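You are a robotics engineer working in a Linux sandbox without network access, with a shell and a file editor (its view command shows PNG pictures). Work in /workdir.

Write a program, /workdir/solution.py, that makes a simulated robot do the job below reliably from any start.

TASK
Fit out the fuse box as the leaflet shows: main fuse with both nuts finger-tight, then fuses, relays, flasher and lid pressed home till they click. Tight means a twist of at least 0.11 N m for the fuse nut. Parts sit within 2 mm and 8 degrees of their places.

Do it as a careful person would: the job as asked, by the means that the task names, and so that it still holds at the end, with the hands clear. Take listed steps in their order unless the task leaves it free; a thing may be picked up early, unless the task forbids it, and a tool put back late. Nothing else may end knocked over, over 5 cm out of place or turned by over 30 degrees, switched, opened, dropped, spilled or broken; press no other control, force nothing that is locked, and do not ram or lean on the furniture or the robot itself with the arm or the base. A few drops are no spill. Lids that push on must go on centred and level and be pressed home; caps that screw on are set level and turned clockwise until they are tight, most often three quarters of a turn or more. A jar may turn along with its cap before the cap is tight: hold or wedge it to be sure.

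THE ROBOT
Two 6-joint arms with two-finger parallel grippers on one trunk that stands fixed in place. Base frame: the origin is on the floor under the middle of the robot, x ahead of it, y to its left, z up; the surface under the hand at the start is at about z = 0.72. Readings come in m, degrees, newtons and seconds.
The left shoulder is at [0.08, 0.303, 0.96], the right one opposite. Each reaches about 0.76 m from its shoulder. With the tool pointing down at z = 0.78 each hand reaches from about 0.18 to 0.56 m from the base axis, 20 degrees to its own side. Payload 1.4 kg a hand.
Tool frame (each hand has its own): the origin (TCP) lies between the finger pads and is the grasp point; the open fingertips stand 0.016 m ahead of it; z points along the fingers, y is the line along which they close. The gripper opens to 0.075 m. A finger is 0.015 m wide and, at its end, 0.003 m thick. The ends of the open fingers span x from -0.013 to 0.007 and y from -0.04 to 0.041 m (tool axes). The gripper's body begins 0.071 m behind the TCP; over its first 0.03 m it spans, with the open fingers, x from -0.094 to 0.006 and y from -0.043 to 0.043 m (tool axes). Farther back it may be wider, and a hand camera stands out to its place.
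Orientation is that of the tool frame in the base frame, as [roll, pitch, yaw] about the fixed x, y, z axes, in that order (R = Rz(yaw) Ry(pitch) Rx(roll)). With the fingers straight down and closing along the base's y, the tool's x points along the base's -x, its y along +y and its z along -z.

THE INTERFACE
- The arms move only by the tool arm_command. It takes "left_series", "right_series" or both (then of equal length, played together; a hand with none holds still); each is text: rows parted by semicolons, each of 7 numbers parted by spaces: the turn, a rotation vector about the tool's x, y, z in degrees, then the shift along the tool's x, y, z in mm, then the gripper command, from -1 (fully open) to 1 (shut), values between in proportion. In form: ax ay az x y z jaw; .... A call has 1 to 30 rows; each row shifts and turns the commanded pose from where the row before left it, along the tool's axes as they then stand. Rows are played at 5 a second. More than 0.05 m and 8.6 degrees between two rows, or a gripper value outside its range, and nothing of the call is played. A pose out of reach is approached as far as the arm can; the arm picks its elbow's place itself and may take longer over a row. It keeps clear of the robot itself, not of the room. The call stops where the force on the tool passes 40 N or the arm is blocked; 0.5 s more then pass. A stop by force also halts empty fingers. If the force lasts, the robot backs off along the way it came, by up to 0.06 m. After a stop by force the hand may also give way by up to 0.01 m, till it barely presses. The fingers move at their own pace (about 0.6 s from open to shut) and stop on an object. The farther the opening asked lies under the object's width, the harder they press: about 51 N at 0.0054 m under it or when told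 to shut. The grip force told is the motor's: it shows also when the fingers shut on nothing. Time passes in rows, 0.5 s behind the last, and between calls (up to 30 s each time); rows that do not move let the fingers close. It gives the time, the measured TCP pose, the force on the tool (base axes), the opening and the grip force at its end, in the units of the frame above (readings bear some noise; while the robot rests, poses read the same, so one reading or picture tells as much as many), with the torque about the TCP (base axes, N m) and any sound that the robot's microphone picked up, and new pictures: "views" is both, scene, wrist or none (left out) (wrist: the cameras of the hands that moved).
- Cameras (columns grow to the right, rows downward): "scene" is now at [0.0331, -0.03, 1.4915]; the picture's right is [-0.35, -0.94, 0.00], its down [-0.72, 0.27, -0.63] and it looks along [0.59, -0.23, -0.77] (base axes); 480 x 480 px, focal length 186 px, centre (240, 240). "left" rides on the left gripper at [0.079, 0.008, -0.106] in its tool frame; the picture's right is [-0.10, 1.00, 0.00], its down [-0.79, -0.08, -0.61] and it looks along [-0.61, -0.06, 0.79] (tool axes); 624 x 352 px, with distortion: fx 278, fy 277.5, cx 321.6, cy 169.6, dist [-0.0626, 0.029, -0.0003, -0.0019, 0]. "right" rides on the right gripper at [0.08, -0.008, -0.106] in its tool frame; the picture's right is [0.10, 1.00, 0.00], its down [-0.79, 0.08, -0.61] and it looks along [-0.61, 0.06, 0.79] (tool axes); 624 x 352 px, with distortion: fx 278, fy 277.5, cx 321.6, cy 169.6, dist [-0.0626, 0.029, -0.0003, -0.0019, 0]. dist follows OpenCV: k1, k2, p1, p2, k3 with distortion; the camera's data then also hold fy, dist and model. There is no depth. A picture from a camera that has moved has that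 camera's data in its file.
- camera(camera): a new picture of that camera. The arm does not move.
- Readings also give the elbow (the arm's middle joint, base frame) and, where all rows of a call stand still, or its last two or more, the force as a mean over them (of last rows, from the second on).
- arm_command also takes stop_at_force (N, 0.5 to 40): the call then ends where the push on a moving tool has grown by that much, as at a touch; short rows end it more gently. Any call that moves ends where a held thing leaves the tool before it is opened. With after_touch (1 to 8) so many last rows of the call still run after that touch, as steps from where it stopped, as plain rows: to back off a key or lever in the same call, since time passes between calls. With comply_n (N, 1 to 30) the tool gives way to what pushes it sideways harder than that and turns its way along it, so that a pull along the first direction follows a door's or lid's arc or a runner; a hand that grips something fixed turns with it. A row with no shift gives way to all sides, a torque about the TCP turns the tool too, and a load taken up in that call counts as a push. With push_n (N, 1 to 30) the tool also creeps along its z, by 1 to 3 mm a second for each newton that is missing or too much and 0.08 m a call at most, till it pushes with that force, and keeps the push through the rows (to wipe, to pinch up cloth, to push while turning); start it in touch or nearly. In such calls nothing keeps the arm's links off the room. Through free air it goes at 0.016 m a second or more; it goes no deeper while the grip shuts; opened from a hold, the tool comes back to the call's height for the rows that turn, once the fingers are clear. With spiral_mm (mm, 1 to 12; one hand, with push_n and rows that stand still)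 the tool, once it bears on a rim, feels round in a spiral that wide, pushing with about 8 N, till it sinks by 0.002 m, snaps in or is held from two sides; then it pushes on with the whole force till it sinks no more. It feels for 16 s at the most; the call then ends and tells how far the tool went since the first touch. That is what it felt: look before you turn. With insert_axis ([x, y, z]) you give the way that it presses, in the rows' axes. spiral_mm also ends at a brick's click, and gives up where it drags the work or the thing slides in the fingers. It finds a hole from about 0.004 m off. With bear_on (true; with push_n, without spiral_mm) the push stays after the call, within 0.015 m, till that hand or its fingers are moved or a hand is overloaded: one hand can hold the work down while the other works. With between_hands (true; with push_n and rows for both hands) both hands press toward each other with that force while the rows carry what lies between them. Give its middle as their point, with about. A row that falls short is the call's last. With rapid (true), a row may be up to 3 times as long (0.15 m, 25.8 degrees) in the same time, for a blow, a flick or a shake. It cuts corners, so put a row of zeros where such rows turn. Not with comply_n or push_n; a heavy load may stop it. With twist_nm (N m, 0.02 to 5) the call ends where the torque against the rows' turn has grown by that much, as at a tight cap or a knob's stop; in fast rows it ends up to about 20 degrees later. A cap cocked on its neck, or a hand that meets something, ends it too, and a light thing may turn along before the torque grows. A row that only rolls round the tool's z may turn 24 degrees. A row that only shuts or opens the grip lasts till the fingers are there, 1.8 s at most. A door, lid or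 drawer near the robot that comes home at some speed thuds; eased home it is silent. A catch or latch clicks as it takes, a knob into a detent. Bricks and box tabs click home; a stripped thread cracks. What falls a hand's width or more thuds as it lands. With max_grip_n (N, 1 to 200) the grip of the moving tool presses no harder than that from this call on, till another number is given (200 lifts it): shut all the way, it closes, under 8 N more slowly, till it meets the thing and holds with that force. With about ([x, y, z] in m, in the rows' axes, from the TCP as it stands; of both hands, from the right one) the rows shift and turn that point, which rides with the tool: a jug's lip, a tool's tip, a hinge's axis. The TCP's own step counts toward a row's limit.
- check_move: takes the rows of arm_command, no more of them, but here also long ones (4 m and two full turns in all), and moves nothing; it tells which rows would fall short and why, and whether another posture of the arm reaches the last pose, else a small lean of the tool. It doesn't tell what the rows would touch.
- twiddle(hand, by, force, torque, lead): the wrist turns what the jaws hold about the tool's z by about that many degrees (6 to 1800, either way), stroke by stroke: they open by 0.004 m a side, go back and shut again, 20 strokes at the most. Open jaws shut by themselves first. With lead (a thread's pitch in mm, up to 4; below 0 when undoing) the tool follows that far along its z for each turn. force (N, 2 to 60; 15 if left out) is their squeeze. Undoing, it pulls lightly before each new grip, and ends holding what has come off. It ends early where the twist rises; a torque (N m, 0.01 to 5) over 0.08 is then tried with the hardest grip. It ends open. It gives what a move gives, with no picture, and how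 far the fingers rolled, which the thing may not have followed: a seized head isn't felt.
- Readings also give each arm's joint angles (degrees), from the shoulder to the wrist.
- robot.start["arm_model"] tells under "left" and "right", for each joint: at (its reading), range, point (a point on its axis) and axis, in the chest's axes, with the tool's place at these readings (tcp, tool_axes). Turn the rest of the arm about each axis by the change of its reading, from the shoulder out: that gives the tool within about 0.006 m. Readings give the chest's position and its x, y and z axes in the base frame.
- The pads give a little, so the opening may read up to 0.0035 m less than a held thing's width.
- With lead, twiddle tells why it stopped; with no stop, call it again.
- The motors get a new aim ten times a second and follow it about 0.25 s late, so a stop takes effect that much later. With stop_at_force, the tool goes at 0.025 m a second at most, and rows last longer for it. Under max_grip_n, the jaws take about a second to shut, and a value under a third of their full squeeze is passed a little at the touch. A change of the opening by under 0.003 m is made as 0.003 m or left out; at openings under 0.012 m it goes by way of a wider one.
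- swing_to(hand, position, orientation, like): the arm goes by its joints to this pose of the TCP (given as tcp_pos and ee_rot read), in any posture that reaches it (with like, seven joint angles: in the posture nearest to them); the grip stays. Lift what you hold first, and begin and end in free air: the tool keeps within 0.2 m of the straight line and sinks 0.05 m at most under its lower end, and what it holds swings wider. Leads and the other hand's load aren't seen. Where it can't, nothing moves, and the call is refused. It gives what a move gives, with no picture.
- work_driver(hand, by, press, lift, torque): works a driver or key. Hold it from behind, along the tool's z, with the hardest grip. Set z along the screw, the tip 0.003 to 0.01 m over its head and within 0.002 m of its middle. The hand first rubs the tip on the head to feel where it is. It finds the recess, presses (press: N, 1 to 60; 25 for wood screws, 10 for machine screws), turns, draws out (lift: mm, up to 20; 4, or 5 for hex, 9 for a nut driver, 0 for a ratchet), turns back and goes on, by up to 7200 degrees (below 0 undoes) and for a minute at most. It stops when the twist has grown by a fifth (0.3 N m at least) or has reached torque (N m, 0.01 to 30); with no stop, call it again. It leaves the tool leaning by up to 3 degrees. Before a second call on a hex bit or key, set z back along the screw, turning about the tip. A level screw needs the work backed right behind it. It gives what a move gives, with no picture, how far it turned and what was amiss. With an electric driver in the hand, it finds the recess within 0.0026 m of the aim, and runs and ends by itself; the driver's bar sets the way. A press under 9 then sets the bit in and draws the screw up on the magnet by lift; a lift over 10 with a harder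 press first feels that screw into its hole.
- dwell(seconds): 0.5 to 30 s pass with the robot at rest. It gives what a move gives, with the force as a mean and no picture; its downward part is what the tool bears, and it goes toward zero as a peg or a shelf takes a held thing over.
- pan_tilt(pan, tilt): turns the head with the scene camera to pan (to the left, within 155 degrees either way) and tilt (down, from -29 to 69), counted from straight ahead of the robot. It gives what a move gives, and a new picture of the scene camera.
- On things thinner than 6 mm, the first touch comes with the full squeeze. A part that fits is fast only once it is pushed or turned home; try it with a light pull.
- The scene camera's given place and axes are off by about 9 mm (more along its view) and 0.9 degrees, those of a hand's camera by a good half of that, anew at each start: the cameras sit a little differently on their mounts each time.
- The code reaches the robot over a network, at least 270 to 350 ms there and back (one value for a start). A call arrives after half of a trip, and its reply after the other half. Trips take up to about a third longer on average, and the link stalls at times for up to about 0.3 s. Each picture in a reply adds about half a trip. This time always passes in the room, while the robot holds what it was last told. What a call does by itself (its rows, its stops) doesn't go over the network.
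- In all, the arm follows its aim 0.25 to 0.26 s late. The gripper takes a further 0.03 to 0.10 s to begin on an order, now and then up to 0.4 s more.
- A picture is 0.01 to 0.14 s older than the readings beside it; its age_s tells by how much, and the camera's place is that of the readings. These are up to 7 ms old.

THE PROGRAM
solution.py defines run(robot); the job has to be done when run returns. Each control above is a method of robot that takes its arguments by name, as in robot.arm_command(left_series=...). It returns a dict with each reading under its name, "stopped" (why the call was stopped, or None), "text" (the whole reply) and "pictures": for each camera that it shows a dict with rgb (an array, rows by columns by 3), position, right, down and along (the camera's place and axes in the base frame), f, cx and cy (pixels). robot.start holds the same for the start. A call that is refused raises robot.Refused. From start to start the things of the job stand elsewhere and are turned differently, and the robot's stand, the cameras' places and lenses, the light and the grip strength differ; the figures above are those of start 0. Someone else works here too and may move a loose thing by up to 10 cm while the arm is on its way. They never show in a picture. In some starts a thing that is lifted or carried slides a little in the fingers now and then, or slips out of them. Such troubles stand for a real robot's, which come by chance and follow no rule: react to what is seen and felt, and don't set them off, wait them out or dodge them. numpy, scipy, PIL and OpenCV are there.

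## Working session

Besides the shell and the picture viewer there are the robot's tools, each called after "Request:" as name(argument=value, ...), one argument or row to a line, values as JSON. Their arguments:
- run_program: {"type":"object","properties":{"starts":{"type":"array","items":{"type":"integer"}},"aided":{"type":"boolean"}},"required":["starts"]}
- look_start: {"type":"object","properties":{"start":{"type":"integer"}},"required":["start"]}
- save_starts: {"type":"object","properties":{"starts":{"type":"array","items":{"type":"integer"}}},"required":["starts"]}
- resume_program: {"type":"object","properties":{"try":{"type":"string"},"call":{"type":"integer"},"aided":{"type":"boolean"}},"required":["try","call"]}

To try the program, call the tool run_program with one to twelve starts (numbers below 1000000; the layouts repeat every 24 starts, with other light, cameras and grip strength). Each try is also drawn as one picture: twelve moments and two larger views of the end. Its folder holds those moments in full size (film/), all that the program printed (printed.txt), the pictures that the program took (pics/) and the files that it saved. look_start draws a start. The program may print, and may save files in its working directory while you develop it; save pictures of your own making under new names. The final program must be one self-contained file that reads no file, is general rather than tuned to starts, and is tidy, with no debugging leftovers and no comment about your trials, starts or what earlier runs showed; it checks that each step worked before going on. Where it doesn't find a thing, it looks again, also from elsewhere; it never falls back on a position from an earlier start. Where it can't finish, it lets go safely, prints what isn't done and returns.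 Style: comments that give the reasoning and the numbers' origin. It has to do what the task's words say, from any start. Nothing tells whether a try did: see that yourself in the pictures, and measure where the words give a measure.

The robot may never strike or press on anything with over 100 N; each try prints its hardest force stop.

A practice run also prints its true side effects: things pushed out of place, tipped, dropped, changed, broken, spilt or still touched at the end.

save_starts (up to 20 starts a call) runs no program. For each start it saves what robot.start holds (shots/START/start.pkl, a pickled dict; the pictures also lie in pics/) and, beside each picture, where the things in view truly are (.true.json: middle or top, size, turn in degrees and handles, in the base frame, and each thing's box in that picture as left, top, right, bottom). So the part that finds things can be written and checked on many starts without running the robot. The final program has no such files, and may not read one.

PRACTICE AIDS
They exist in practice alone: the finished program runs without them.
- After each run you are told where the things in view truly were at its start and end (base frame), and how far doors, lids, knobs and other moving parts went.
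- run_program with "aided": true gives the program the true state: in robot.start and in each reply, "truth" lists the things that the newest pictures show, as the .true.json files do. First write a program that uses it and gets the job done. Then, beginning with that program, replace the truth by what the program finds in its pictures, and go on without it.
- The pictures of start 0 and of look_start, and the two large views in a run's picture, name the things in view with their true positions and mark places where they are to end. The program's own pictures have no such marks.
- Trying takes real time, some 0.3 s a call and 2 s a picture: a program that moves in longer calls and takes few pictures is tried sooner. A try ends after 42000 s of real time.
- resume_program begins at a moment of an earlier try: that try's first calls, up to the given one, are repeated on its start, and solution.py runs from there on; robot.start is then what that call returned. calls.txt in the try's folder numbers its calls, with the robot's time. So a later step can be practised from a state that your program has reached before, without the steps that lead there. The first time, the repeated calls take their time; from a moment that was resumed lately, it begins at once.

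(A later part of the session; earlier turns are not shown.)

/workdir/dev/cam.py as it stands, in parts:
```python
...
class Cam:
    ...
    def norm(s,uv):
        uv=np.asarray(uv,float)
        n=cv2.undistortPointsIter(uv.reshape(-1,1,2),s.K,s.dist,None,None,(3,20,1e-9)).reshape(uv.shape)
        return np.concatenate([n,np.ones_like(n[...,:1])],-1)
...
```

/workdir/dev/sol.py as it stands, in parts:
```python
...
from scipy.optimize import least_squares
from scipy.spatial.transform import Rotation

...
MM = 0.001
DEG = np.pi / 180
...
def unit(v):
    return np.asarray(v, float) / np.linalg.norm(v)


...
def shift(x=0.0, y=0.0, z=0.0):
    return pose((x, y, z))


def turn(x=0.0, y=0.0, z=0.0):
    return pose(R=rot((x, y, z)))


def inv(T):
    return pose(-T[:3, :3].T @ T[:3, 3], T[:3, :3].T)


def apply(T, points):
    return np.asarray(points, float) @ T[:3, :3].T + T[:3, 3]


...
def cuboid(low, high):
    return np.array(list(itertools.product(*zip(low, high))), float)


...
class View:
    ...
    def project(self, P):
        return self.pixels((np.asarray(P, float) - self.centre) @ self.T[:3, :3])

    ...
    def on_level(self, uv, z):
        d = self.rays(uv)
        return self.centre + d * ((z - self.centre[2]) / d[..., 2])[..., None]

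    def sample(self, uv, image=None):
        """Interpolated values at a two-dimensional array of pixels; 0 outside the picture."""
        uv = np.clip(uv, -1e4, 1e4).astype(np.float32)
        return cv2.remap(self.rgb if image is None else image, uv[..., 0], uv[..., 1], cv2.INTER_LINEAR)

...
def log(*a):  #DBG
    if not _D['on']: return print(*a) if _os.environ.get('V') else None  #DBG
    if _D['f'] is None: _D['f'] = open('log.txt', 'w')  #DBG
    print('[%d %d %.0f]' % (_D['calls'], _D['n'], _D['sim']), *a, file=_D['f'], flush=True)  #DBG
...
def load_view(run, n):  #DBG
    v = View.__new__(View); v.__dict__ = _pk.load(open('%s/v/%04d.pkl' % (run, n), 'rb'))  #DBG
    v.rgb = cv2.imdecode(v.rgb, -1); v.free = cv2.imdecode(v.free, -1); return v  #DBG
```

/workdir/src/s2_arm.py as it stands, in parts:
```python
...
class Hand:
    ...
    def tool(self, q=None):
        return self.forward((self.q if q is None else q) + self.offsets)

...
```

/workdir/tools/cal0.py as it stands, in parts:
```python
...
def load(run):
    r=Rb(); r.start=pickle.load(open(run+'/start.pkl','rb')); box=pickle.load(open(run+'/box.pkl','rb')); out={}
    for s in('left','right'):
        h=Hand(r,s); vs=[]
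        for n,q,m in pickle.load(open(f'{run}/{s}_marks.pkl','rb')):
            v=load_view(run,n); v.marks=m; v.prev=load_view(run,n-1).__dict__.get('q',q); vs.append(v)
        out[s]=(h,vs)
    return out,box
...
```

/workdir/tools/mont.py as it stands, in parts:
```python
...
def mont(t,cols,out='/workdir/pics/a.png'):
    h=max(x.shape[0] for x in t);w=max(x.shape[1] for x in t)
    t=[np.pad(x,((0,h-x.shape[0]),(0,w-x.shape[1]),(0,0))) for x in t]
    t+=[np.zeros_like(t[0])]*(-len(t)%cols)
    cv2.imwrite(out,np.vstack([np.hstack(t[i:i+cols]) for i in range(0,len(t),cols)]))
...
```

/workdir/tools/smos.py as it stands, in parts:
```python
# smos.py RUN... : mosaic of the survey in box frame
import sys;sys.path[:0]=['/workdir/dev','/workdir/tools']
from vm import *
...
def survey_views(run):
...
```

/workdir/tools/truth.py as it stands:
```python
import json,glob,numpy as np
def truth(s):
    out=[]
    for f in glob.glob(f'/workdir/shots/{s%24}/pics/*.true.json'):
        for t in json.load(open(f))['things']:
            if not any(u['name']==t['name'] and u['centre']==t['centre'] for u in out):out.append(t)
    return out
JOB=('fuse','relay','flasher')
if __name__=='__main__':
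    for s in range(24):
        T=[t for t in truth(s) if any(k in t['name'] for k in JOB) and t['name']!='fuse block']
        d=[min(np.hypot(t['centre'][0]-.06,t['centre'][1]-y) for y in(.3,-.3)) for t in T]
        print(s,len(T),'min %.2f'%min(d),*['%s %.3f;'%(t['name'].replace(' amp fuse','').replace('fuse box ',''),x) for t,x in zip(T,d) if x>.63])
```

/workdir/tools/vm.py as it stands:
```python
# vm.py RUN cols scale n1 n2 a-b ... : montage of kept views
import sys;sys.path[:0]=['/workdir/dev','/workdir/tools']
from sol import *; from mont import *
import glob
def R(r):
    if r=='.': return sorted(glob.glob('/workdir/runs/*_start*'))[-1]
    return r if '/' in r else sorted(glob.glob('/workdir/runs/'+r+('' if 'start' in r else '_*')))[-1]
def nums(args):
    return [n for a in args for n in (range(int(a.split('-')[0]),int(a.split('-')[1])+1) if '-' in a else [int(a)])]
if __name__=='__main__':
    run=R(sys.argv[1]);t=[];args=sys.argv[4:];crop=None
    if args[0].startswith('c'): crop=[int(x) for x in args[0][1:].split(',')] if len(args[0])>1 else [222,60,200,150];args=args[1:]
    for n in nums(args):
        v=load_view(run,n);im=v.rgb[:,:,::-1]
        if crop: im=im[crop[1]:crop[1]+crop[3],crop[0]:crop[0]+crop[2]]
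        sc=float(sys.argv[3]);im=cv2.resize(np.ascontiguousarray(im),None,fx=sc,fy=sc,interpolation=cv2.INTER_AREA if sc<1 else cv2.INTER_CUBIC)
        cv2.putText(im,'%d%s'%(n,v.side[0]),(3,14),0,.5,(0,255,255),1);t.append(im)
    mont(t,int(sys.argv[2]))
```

View /workdir/pics/a.png

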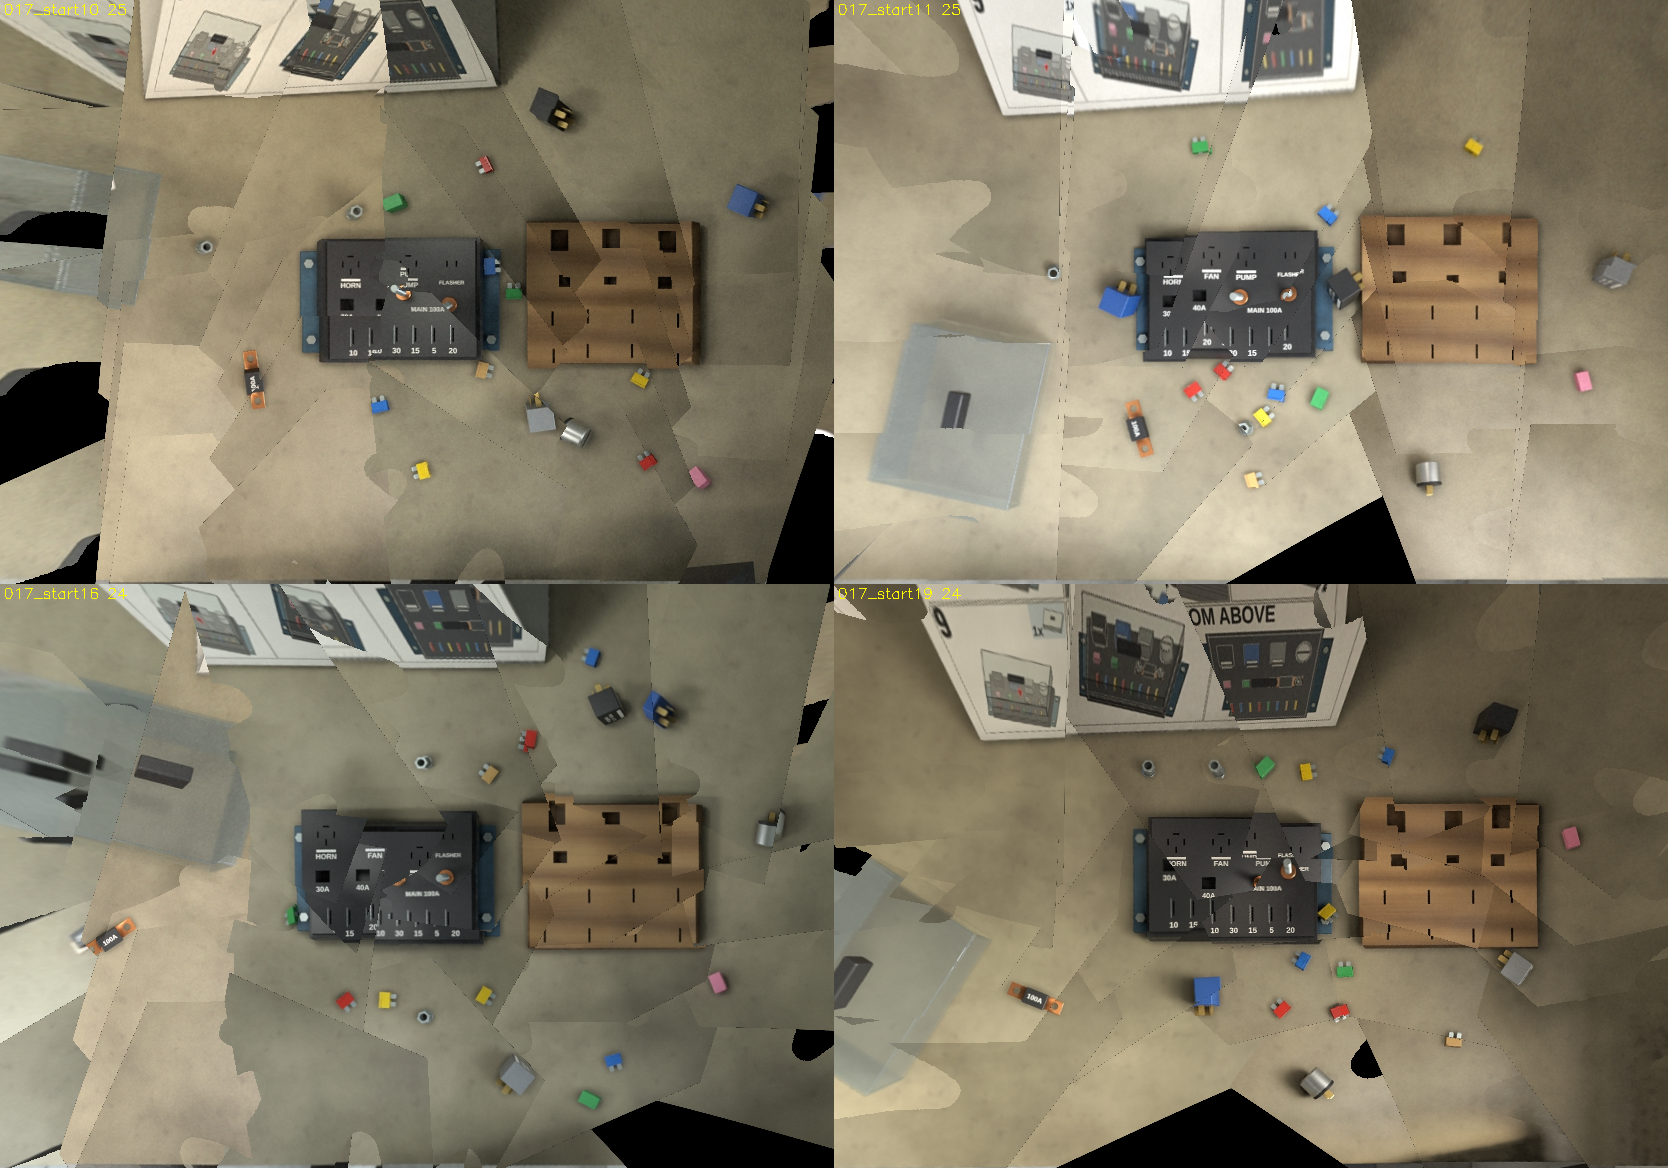

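```bash
cd /workdir && python3 tools/truth.py; python3 - <<'EOF'
import sys; sys.path.insert(0,'tools')
from truth import *
nom={'amp fuse':.722,'relay':.734,'flasher':.734,'cartridge':.726,'nut':.725,'main':.726}
for s in range(24):
    o=[]
    for t in truth(s):
        n=t['name']
        if not any(k in n for k in JOB) or n=='fuse block' or 'lid' in n: continue
        z=t['centre'][2];k=[v for a,v in nom.items() if a in n]
        if abs(z-k[-1])>.0015 or min(abs(t['tilt']-90),abs(t['tilt']))>2 or (t['tilt']<45 and 'nut' not in n and 'main' not in n): o.append('%s z%d t%d;'%(n.replace(' amp fuse',''),z*1000,t['tilt']))
    if o: print(s,*o)
print(sorted({t['name'] for s in range(24) for t in truth(s)}))
EOF
```

```text
0 14 min 0.27 ten 0.632; horn relay 0.685; fan relay 0.639; lid 0.658;
1 16 min 0.32 thirty 0.638; fifteen 0.689;
2 16 min 0.18
3 16 min 0.21
4 16 min 0.23
5 16 min 0.20 pump relay 0.639;
6 16 min 0.24 ten 0.659;
7 16 min 0.23
8 16 min 0.23
9 16 min 0.25 ten 0.642; five 0.685;
10 16 min 0.22 horn relay 0.639;
11 16 min 0.33 thirty 0.674; fifteen 0.662;
12 16 min 0.28 fan relay 0.703; pump relay 0.719; cartridge fuse 0.696;
13 16 min 0.15
14 16 min 0.22
15 16 min 0.23
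16 16 min 0.16 fifteen 0.674;
17 16 min 0.21
18 16 min 0.28 ten 0.644; fifteen 0.630; twenty 0.700; ten 0.721; cartridge fuse 0.692;
19 16 min 0.24 fuse nut 0.687;
20 16 min 0.21 twenty 0.651;
21 16 min 0.21 fuse nut 0.632;
22 16 min 0.20
23 16 min 0.22 ten 0.634; cartridge fuse 0.667;
3 ten z726 t90;
7 cartridge fuse z730 t90;
8 fifteen z728 t101; thirty z726 t105;
9 horn relay z736 t92;
10 fifteen z730 t90;
11 horn relay z737 t88; fan relay z737 t93;
14 fan relay z737 t99;
16 thirty z726 t66;
18 thirty z727 t64;
19 twenty z730 t102;
20 cartridge fuse z729 t98;
23 ten z739 t0; twenty z729 t90;
['cartridge fuse', 'fan relay', 'fifteen amp fuse', 'five amp fuse', 'flasher unit', 'fuse block', 'fuse box lid', 'fuse nut', 'horn relay', 'main fuse', 'pump relay', 'short lead boot', 'ten amp fuse', 'thirty amp fuse', 'twenty amp fuse']
```

```bash
cd /workdir && cat > /tmp/c.py <<'EOF'
import sys;sys.path[:0]=['/workdir/dev','/workdir/tools']
from smos import *; from truth import truth
t=[]
for s in (3,19):
    V,box,H=survey_views(R('017_start%d'%s))
    for th in truth(s):
        if not any(k in th['name'] for k in ('fuse','relay','flasher')) or 'block' in th['name'] or 'lid' in th['name']: continue
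        c=np.array(th['centre']);o=[]
        for v in V:
            uv=v.project(c)
            if 30<uv[0]<594 and 30<uv[1]<322 and v.free[int(uv[1]),int(uv[0])] and (c-v.centre)@v.T[:3,2]>0: o.append((np.linalg.norm(c-v.centre),v.n,v,uv))
        o.sort(key=lambda x:x[:2])
        for d,n,v,uv in o[:2]:
            im=cv2.getRectSubPix(v.rgb,(60,60),tuple(uv.astype(float)))[:,:,::-1];im=cv2.resize(im,None,fx=3,fy=3,interpolation=cv2.INTER_CUBIC)
            cv2.drawMarker(im,(90,90),(255,255,255),0,6);cv2.putText(im,'%s %d %d'%(th['name'][:7],th['yaw'],d*1000),(3,14),0,.45,(0,255,255),1);t.append(im)
mont(t,10)
EOF
OMP_NUM_THREADS=1 python3 /tmp/c.py
```

```text
(no output)
```

View /workdir/pics/a.png

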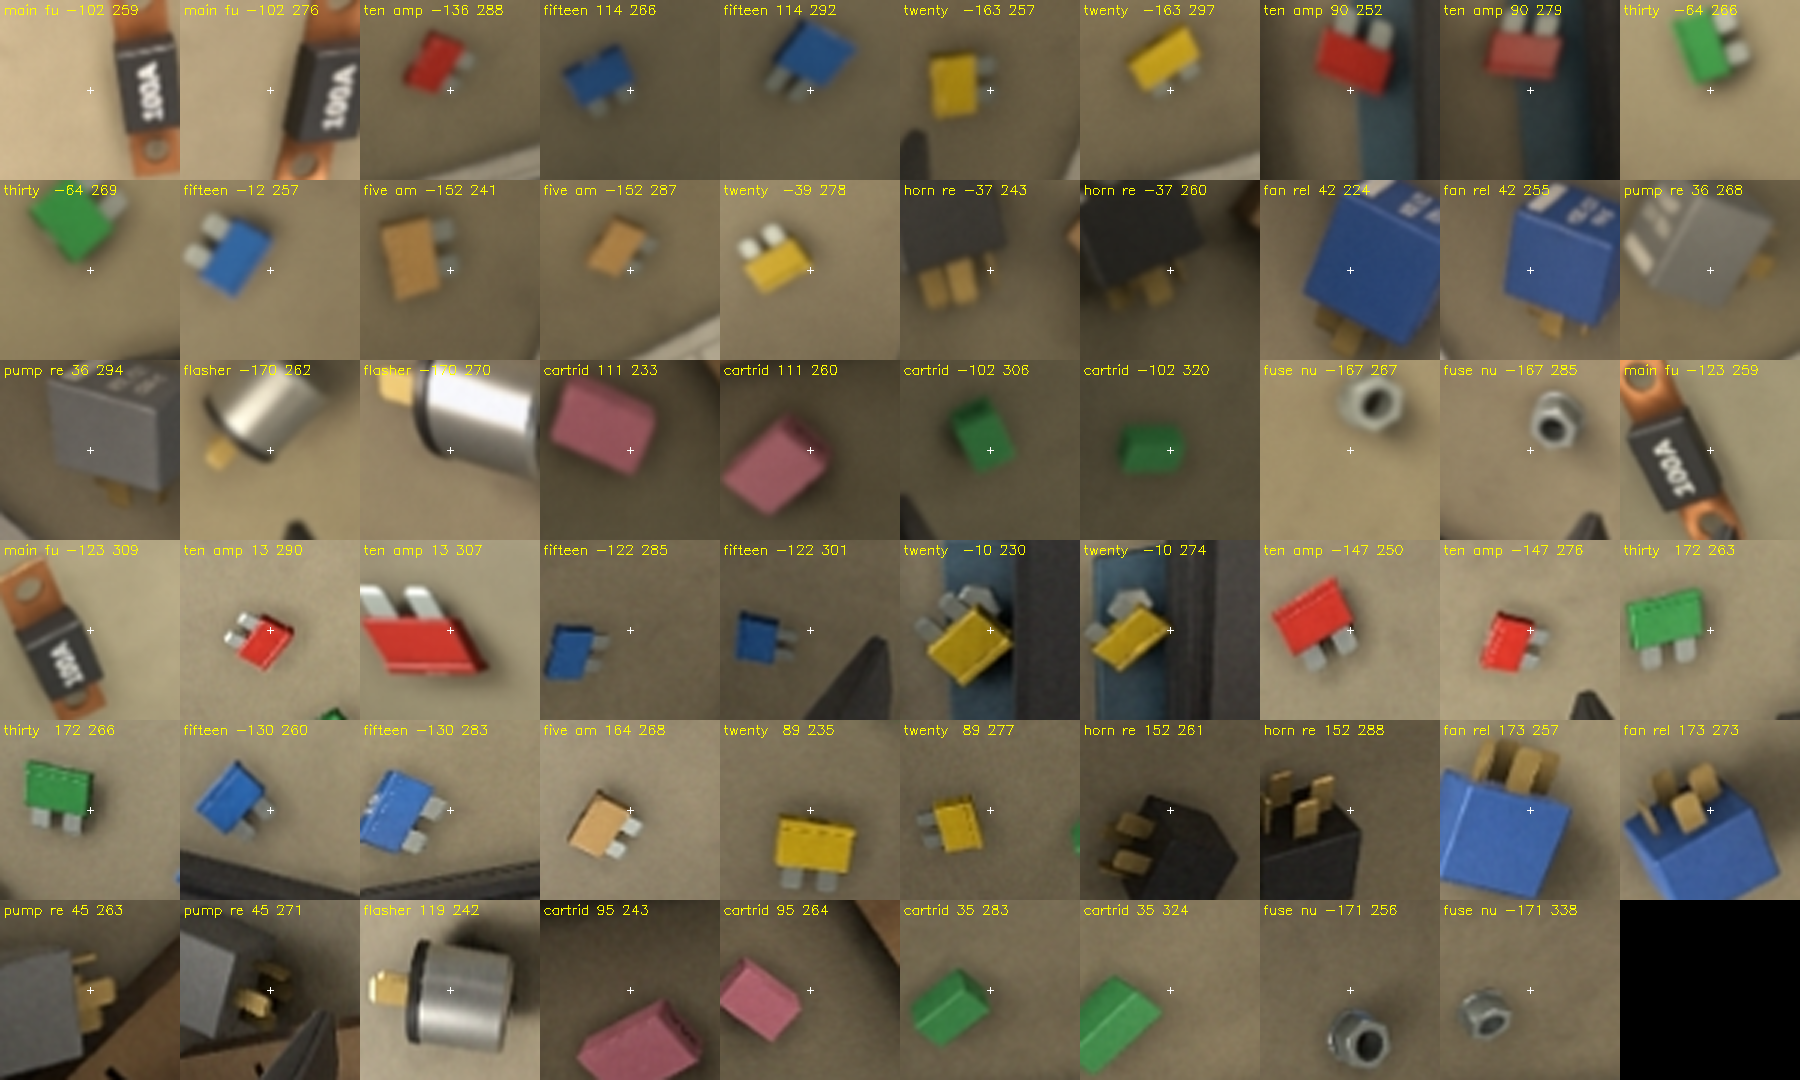

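```bash
cd /workdir && cat > tools/col0.py <<'EOF'
import sys;sys.path[:0]=['/workdir/dev','/workdir/tools']
from smos import *; from truth import truth
from scipy.optimize import minimize
S=(3,7,9,10,11,14,16,18,19,20,23)
def parts(s): return [t for t in truth(s) if any(k in t['name'] for k in ('fuse','relay','flasher')) and 'block' not in t['name'] and 'lid' not in t['name']]
def feat(v,box):
    L=np.log(v.rgb.astype(np.float32)+8)
    uv=np.stack(np.meshgrid(np.arange(4,624,8.),np.arange(4,352,8.)),-1);P=apply(inv(box),v.on_level(uv,.72))
    ok=(v.sample(uv,v.free)>0)&(np.abs(P[...,0]+.03)<.23)&(np.abs(P[...,1]+.1)<.42)&~((np.abs(P[...,0])<.1)&(np.abs(P[...,1]+.12)<.26))
    ref=np.median(v.sample(uv,L)[ok],0);L-=ref
    return np.dstack([L[...,0]-L[...,1],L[...,1]-L[...,2],L.mean(2)]),ref
if __name__=='__main__':
    res={};stats={}
    for s in S:
        V,box,H=survey_views(R('017_start%d'%s));T=parts(s);C=np.array([t['centre'] for t in T])
        for v in V: v.F,v.ref=feat(v,box);v.sat=cv2.GaussianBlur(np.minimum(np.hypot(v.F[...,0],v.F[...,1]),.4),(0,0),4)*v.free
        col=[i for i,t in enumerate(T) if 'amp' in t['name'] or 'cartr' in t['name']]
        def mp(x): return apply(box@shift(x[0]*MM,x[1]*MM)@turn(z=x[2]*.2*DEG)@inv(box),C)
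        def sc(x,VV):
            P=mp(x)[col];tot=0
            for v in VV:
                r=np.linalg.norm(P-v.centre,axis=1);tot+=(v.sample(v.project(P)[None],v.sat)[0]*(r<.33)).sum()
            return -tot
        out=[]
        for side in('left','right'):
            VV=[v for v in V if v.side==side]
            x=min(([a,b,0] for a in range(-24,25,6) for b in range(-24,25,6)),key=lambda x:sc(x,V))
            x=minimize(sc,x,args=(V,),method='Nelder-Mead',options=dict(initial_simplex=np.array(x)+np.vstack([np.zeros(3),3*np.eye(3)]),xatol=.1,fatol=1e-3)).x
            xs=minimize(sc,x,args=(VV,),method='Nelder-Mead',options=dict(initial_simplex=np.array(x)+np.vstack([np.zeros(3),1*np.eye(3)]),xatol=.1,fatol=1e-3)).x
            out.append(xs*[1,1,.2])
        print(s,x*[1,1,.2],*out,'table',*[np.median([v.ref-v.ref[1] for v in V if v.side==k],0)[[0,2]] for k in('left','right')]);res[s]=mp(x)
        for t,c in zip(T,mp(x)):
            c=c.copy();c[2]=t['foot_top_z'][1]-.001
            for v in V:
                uv=v.project(c)
                if np.linalg.norm(c-v.centre)<.33 and v.sample(uv[None,None],v.free)[0,0] and (c-v.centre)[2]<-.2:
                    f=v.sample(uv[None,None],cv2.blur(v.F,(3,3)))[0,0];n=t['name']
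                    if 'cartr' in n: n+=' pink' if f[0]>0 else ' green'
                    stats.setdefault(n,[]).append(f)
        for n,p in dict(flange=(0,.107,-.026),flange2=(0,-.107,-.026),boxtop=(.0,.055,0),wood=(-.02,-.257,-.014),wood2=(.03,-.23,-.014),gap=(.02,-.135,-.03),table=(-.078,.02,-.03),table2=(.14,.16,-.03)).items():
            c=apply(box,p)
            for v in V:
                uv=v.project(c)
                if np.linalg.norm(c-v.centre)<.33 and v.sample(uv[None,None],v.free)[0,0] and (c-v.centre)[2]<-.2: stats.setdefault(n,[]).append(v.sample(uv[None,None],cv2.blur(v.F,(3,3)))[0,0])
    pickle.dump(res,open('/workdir/dev/truth_mine.pkl','wb'))
    for n,f in stats.items(): print('%-22s'%n,len(f),*np.percentile(f,[10,50,90],axis=0).T)
EOF
OMP_NUM_THREADS=1 python3 tools/col0.py
```

```text
3 [-13.69  -0.98   0.6 ] [-14.95  -2.56   0.59] [-13.57  -0.92   0.6 ] table [ 0.11 -0.17] [ 0.1  -0.27]
7 [13.51 -2.2   0.21] [9.47 0.27 0.34] [13.88 -1.56  0.12] table [ 0.07 -0.14] [ 0.06 -0.23]
9 [1.67 2.29 0.1 ] [1.16 3.47 1.27] [1.72 1.82 0.02] table [ 0.05 -0.16] [ 0.09 -0.24]
10 [-5.7   9.52  1.6 ] [-6.27 12.7   3.88] [-5.45  9.52  1.53] table [ 0.08 -0.2 ] [ 0.05 -0.21]
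11 [-0.85 17.66  1.23] [-0.62 18.    0.99] [-0.6  17.37  1.73] table [ 0.06 -0.15] [ 0.08 -0.18]
14 [ 3.8  -7.68 -1.33] [ 0.91 -6.39 -1.08] [ 3.9  -7.74 -1.34] table [ 0.03 -0.12] [ 0.03 -0.16]
16 [-10.89 -10.77  -1.78] [-10.89 -10.77  -1.78] [-10.89 -10.77  -1.78] table [ 0.07 -0.17] [ 0.02 -0.17]
18 [-0.94 12.62  1.43] [-0.52 12.77  1.38] [-5.75 13.41  1.76] table [ 0.09 -0.16] [ 0.05 -0.17]
19 [  2.74 -10.93  -1.03] [  5.88 -10.68  -0.51] [  1.95 -11.24  -0.9 ] table [ 0.08 -0.23] [ 0.09 -0.24]
20 [3.35 4.05 0.53] [ 7.38 -4.54  4.34] [3.39 4.04 0.52] table [ 0.12 -0.27] [ 0.1  -0.25]
23 [-2.96 -6.63 -0.72] [-2.81 -6.71 -0.28] [-3.02 -6.58 -0.71] table [ 0.05 -0.14] [ 0.06 -0.18]
main fuse              34 [-0.08 -0.06 -0.04] [-0.19 -0.15 -0.11] [-0.61 -0.14  0.24]
ten amp fuse           65 [0.44 0.94 1.13] [-0.1  -0.02  0.03] [-0.64 -0.43  0.02]
fifteen amp fuse       66 [-0.78 -0.67 -0.25] [-0.69 -0.62 -0.38] [-0.37 -0.16  0.14]
twenty amp fuse        72 [-0.02  0.08  0.1 ] [0.51 0.99 1.31] [-0.18  0.03  0.26]
thirty amp fuse        40 [-0.97 -0.78 -0.41] [0.14 0.37 0.47] [-0.57 -0.33  0.08]
five amp fuse          36 [-0.03  0.11  0.16] [0.02 0.19 0.3 ] [-0.24  0.12  0.32]
horn relay             31 [-0.09 -0.06 -0.03] [-0.2  -0.17 -0.12] [-0.97 -0.8  -0.42]
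fan relay              35 [-0.52 -0.46 -0.32] [-0.69 -0.63 -0.54] [-0.43 -0.24 -0.01]
pump relay             34 [-0.08 -0.07 -0.05] [-0.19 -0.16 -0.11] [-0.18  0.07  0.27]
flasher unit           31 [-0.08 -0.06 -0.03] [-0.16 -0.14 -0.09] [-0.53  0.02  0.4 ]
cartridge fuse pink    42 [0.24 0.37 0.43] [-0.34 -0.32 -0.26] [0.1  0.28 0.4 ]
cartridge fuse green   35 [-0.79 -0.75 -0.58] [0.15 0.32 0.36] [-0.4  -0.17 -0.04]
fuse nut               45 [-0.12 -0.1  -0.04] [-0.14 -0.1  -0.02] [-1.04 -0.43  0.03]
flange                 41 [-0.41 -0.31 -0.06] [-0.31 -0.25 -0.15] [-0.93 -0.67 -0.32]
flange2                51 [-0.38 -0.32 -0.11] [-0.35 -0.3  -0.21] [-0.83 -0.54 -0.11]
boxtop                 35 [-0.07 -0.05 -0.04] [-0.18 -0.15 -0.12] [-0.88 -0.63 -0.4 ]
wood                   52 [0.13 0.17 0.19] [0.1  0.18 0.22] [-0.26  0.01  0.21]
wood2                  56 [0.13 0.16 0.18] [0.1  0.16 0.21] [-0.24  0.01  0.24]
gap                    53 [-0.02  0.01  0.03] [-0.05  0.    0.04] [-0.58 -0.16  0.07]
table                  44 [-0.06 -0.    0.01] [-0.16 -0.    0.02] [-0.46 -0.14 -0.03]
table2                 26 [-0.01  0.01  0.03] [-0.01  0.02  0.06] [-0.17 -0.01  0.08]
```

```bash
cd /workdir
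OMP_NUM_THREADS=1 python3 - <<'EOF'
import sys;sys.path[:0]=['/workdir/dev','/workdir/tools']
from smos import *
V,box,H=survey_views(R('017_start19'))
import pickle
run=R('017_start19');ids=[n for s in('left','right') for n,_,_ in pickle.load(open(run+'/%s_marks.pkl'%s,'rb'))]
t=[]
for n in ids[::4]:
    v=load_view(run,n);v.T=H[v.side].tool(v.q)@H[v.side].eye
    im=cv2.resize(v.rgb[:,:,::-1],None,fx=1.4,fy=1.4,interpolation=cv2.INTER_CUBIC);t.append(im)
mont(t,2)
EOF
```

```text
(no output)
```

View /workdir/pics/a.png

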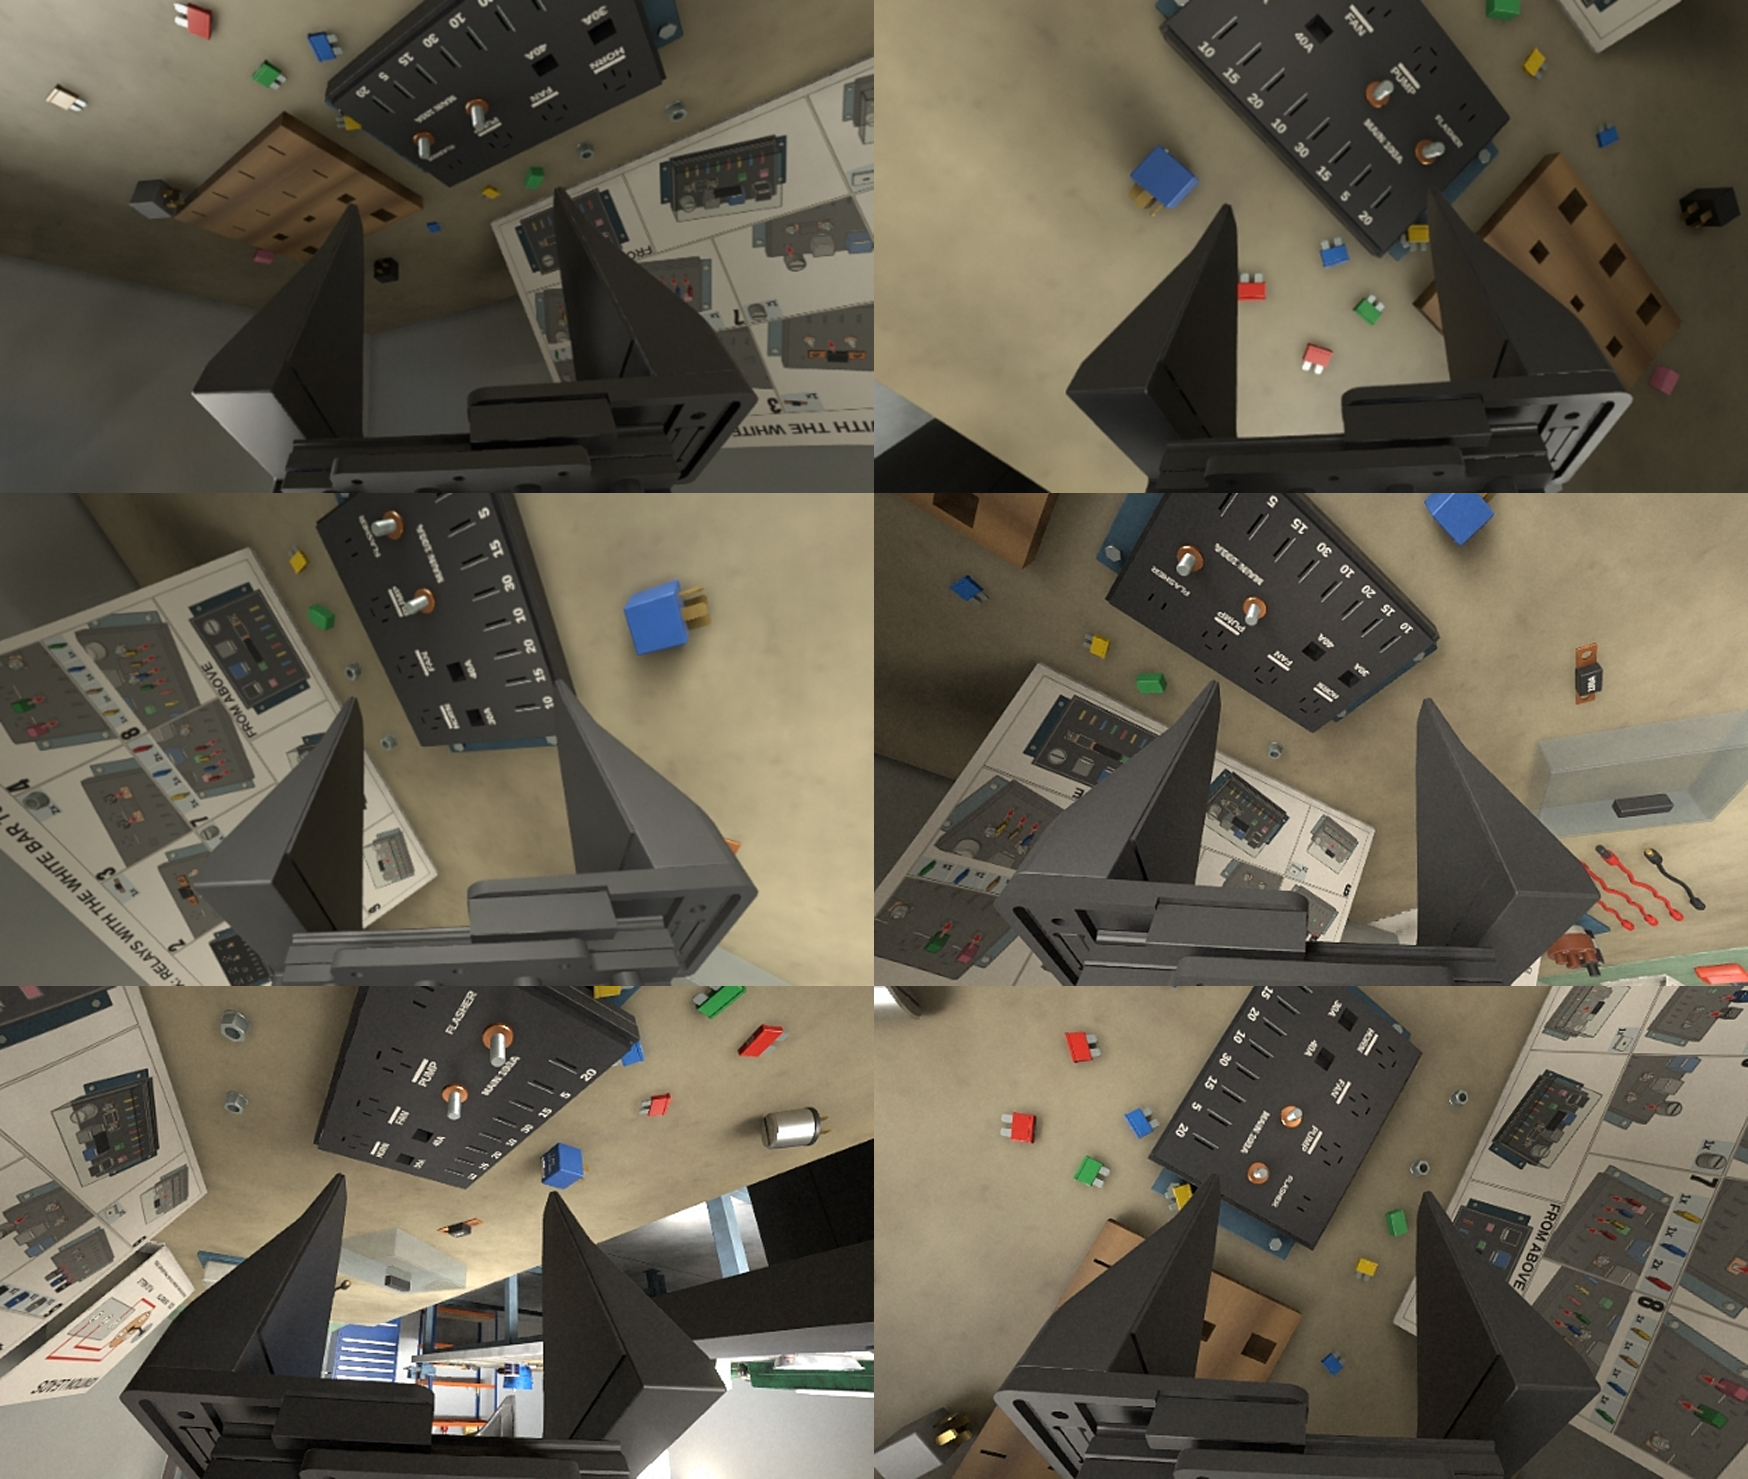

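```bash
cd /workdir && git init -q 2>/dev/null; git --version; cat > src/s1b_shape.py <<'EOF'


# ---------------------------------------------------------------- shapes

class Solid:
    """A convex body of one colour, given by its corners in mm."""

    def __init__(self, corners, colour):
        self.corners, self.colour = np.array(corners, float) * MM, colour
        hull = ConvexHull(self.corners)
        self.planes, self.triangles = hull.equations, self.corners[hull.simplices]
        self.edges = [(*self.corners[np.delete(hull.simplices[i], k)], self.planes[i, :3], self.planes[j, :3])
                      for i, neighbours in enumerate(hull.neighbors) for k, j in enumerate(neighbours)
                      if i < j and self.planes[i, :3] @ self.planes[j, :3] < 0.9999]

    def contains(self, points):
        return (points @ self.planes[:, :3].T + self.planes[:, 3]).max(-1) < 0

    def hides(self, points, eye):
        """Whether the body lies between the points and the eye."""
        height = points @ self.planes[:, :3].T + self.planes[:, 3] + 0.1 * MM
        slope = (eye - points) @ self.planes[:, :3].T + 1e-12
        s = -height / slope
        return np.where(slope < 0, s, 0).max(-1).clip(0) < np.where(slope > 0, s, 1).min(-1).clip(None, 1)


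def brick(low, high, colour):
    return Solid(cuboid(low, high), colour)


def prism(radius, low, high, colour, sides=20, at=(0, 0)):
    angles = np.arange(sides) * 2 * np.pi / sides
    return Solid([(at[0] + radius * np.cos(a), at[1] + radius * np.sin(a), z) for a in angles for z in (low, high)], colour)


class Shape:
    """Convex bodies that make up a thing, with evenly spread points on its skin and its edges."""

    def __init__(self, *solids):
        self.solids = solids
        self.corners = np.vstack([solid.corners for solid in solids])
        self.low, self.high = self.corners.min(0), self.corners.max(0)

    def outside(self, points, own):
        return ~np.any([np.zeros(len(points), bool)] + [solid.contains(points) for solid in self.solids if solid is not own], 0)

    @functools.cached_property
    def skin(self):
        """For each colour: points, normals times the area that each stands for."""
        groups = {}
        for solid in self.solids:
            a, b, c = solid.triangles.transpose(1, 0, 2)
            areas = np.linalg.norm(np.cross(b - a, c - a), axis=1) / 2
            count = int(np.clip(areas.sum() / (2.2 * MM) ** 2, 16, 300))
            share = (np.arange(count) + 0.5) / count * areas.sum()
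            face = np.searchsorted(np.cumsum(areas), share)
            s = np.sqrt((np.cumsum(areas)[face] - share) / areas[face])[:, None]
            t = (np.arange(count) * 0.618034 % 1)[:, None]        # the golden ratio spreads them evenly
            points, normals = (a[face] + s * ((b - a)[face] + t * (c - b)[face])), solid.planes[face, :3]
            keep = self.outside(points + 0.1 * MM * normals, solid)
            groups.setdefault(solid.colour, []).append(np.hstack([points, normals * areas.sum() / count])[keep])
        return {colour: np.hsplit(np.vstack(rows).astype(np.float32), 2) for colour, rows in groups.items()}

    @functools.cached_property
    def edges(self):
        """Points 1.5 mm apart: place, direction, and the normals of the two faces that meet there."""
        rows = []
        for solid in self.solids:
            for a, b, n, m in solid.edges:
                count = max(1, int(np.linalg.norm(b - a) / (1.5 * MM)) - 1)
                points = np.linspace(a, b, count + 2)[1:-1]
                keep = self.outside(points + 0.1 * MM * n, solid) & self.outside(points + 0.1 * MM * m, solid)
                rows += [(p, unit(b - a), n, m) for p in points[keep]]
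        return np.array(rows).transpose(1, 0, 2)
EOF
mv src/s1b_shape.py src/s1h_shape.py; sed -i 's/^from scipy.spatial.transform import Rotation/from scipy.spatial import ConvexHull, cKDTree\nfrom scipy.spatial.transform import Rotation/' src/s1_geom.py; cat > tools/build <<'EOF'
#!/bin/bash
# tools/build [extra.py ...]  -> solution.py (debug);  tools/build final -> stripped
cd /workdir; export LC_ALL=C
if [ "$1" = final ]; then cat $(ls src/s[0-9]*.py | sort) | grep -v '#DBG$' > solution.py
else cat $(ls src/s[0-9]*.py | sort) src/dbg.py > dev/sol.py; cat dev/sol.py "$@" > solution.py; fi
EOF
LC_ALL=C ls src
```

```text
dbg.py
s1_geom.py
s1h_shape.py
s2_arm.py
s3_box.py
s4_cal.py
s5_room.pybash: git: command not found
```

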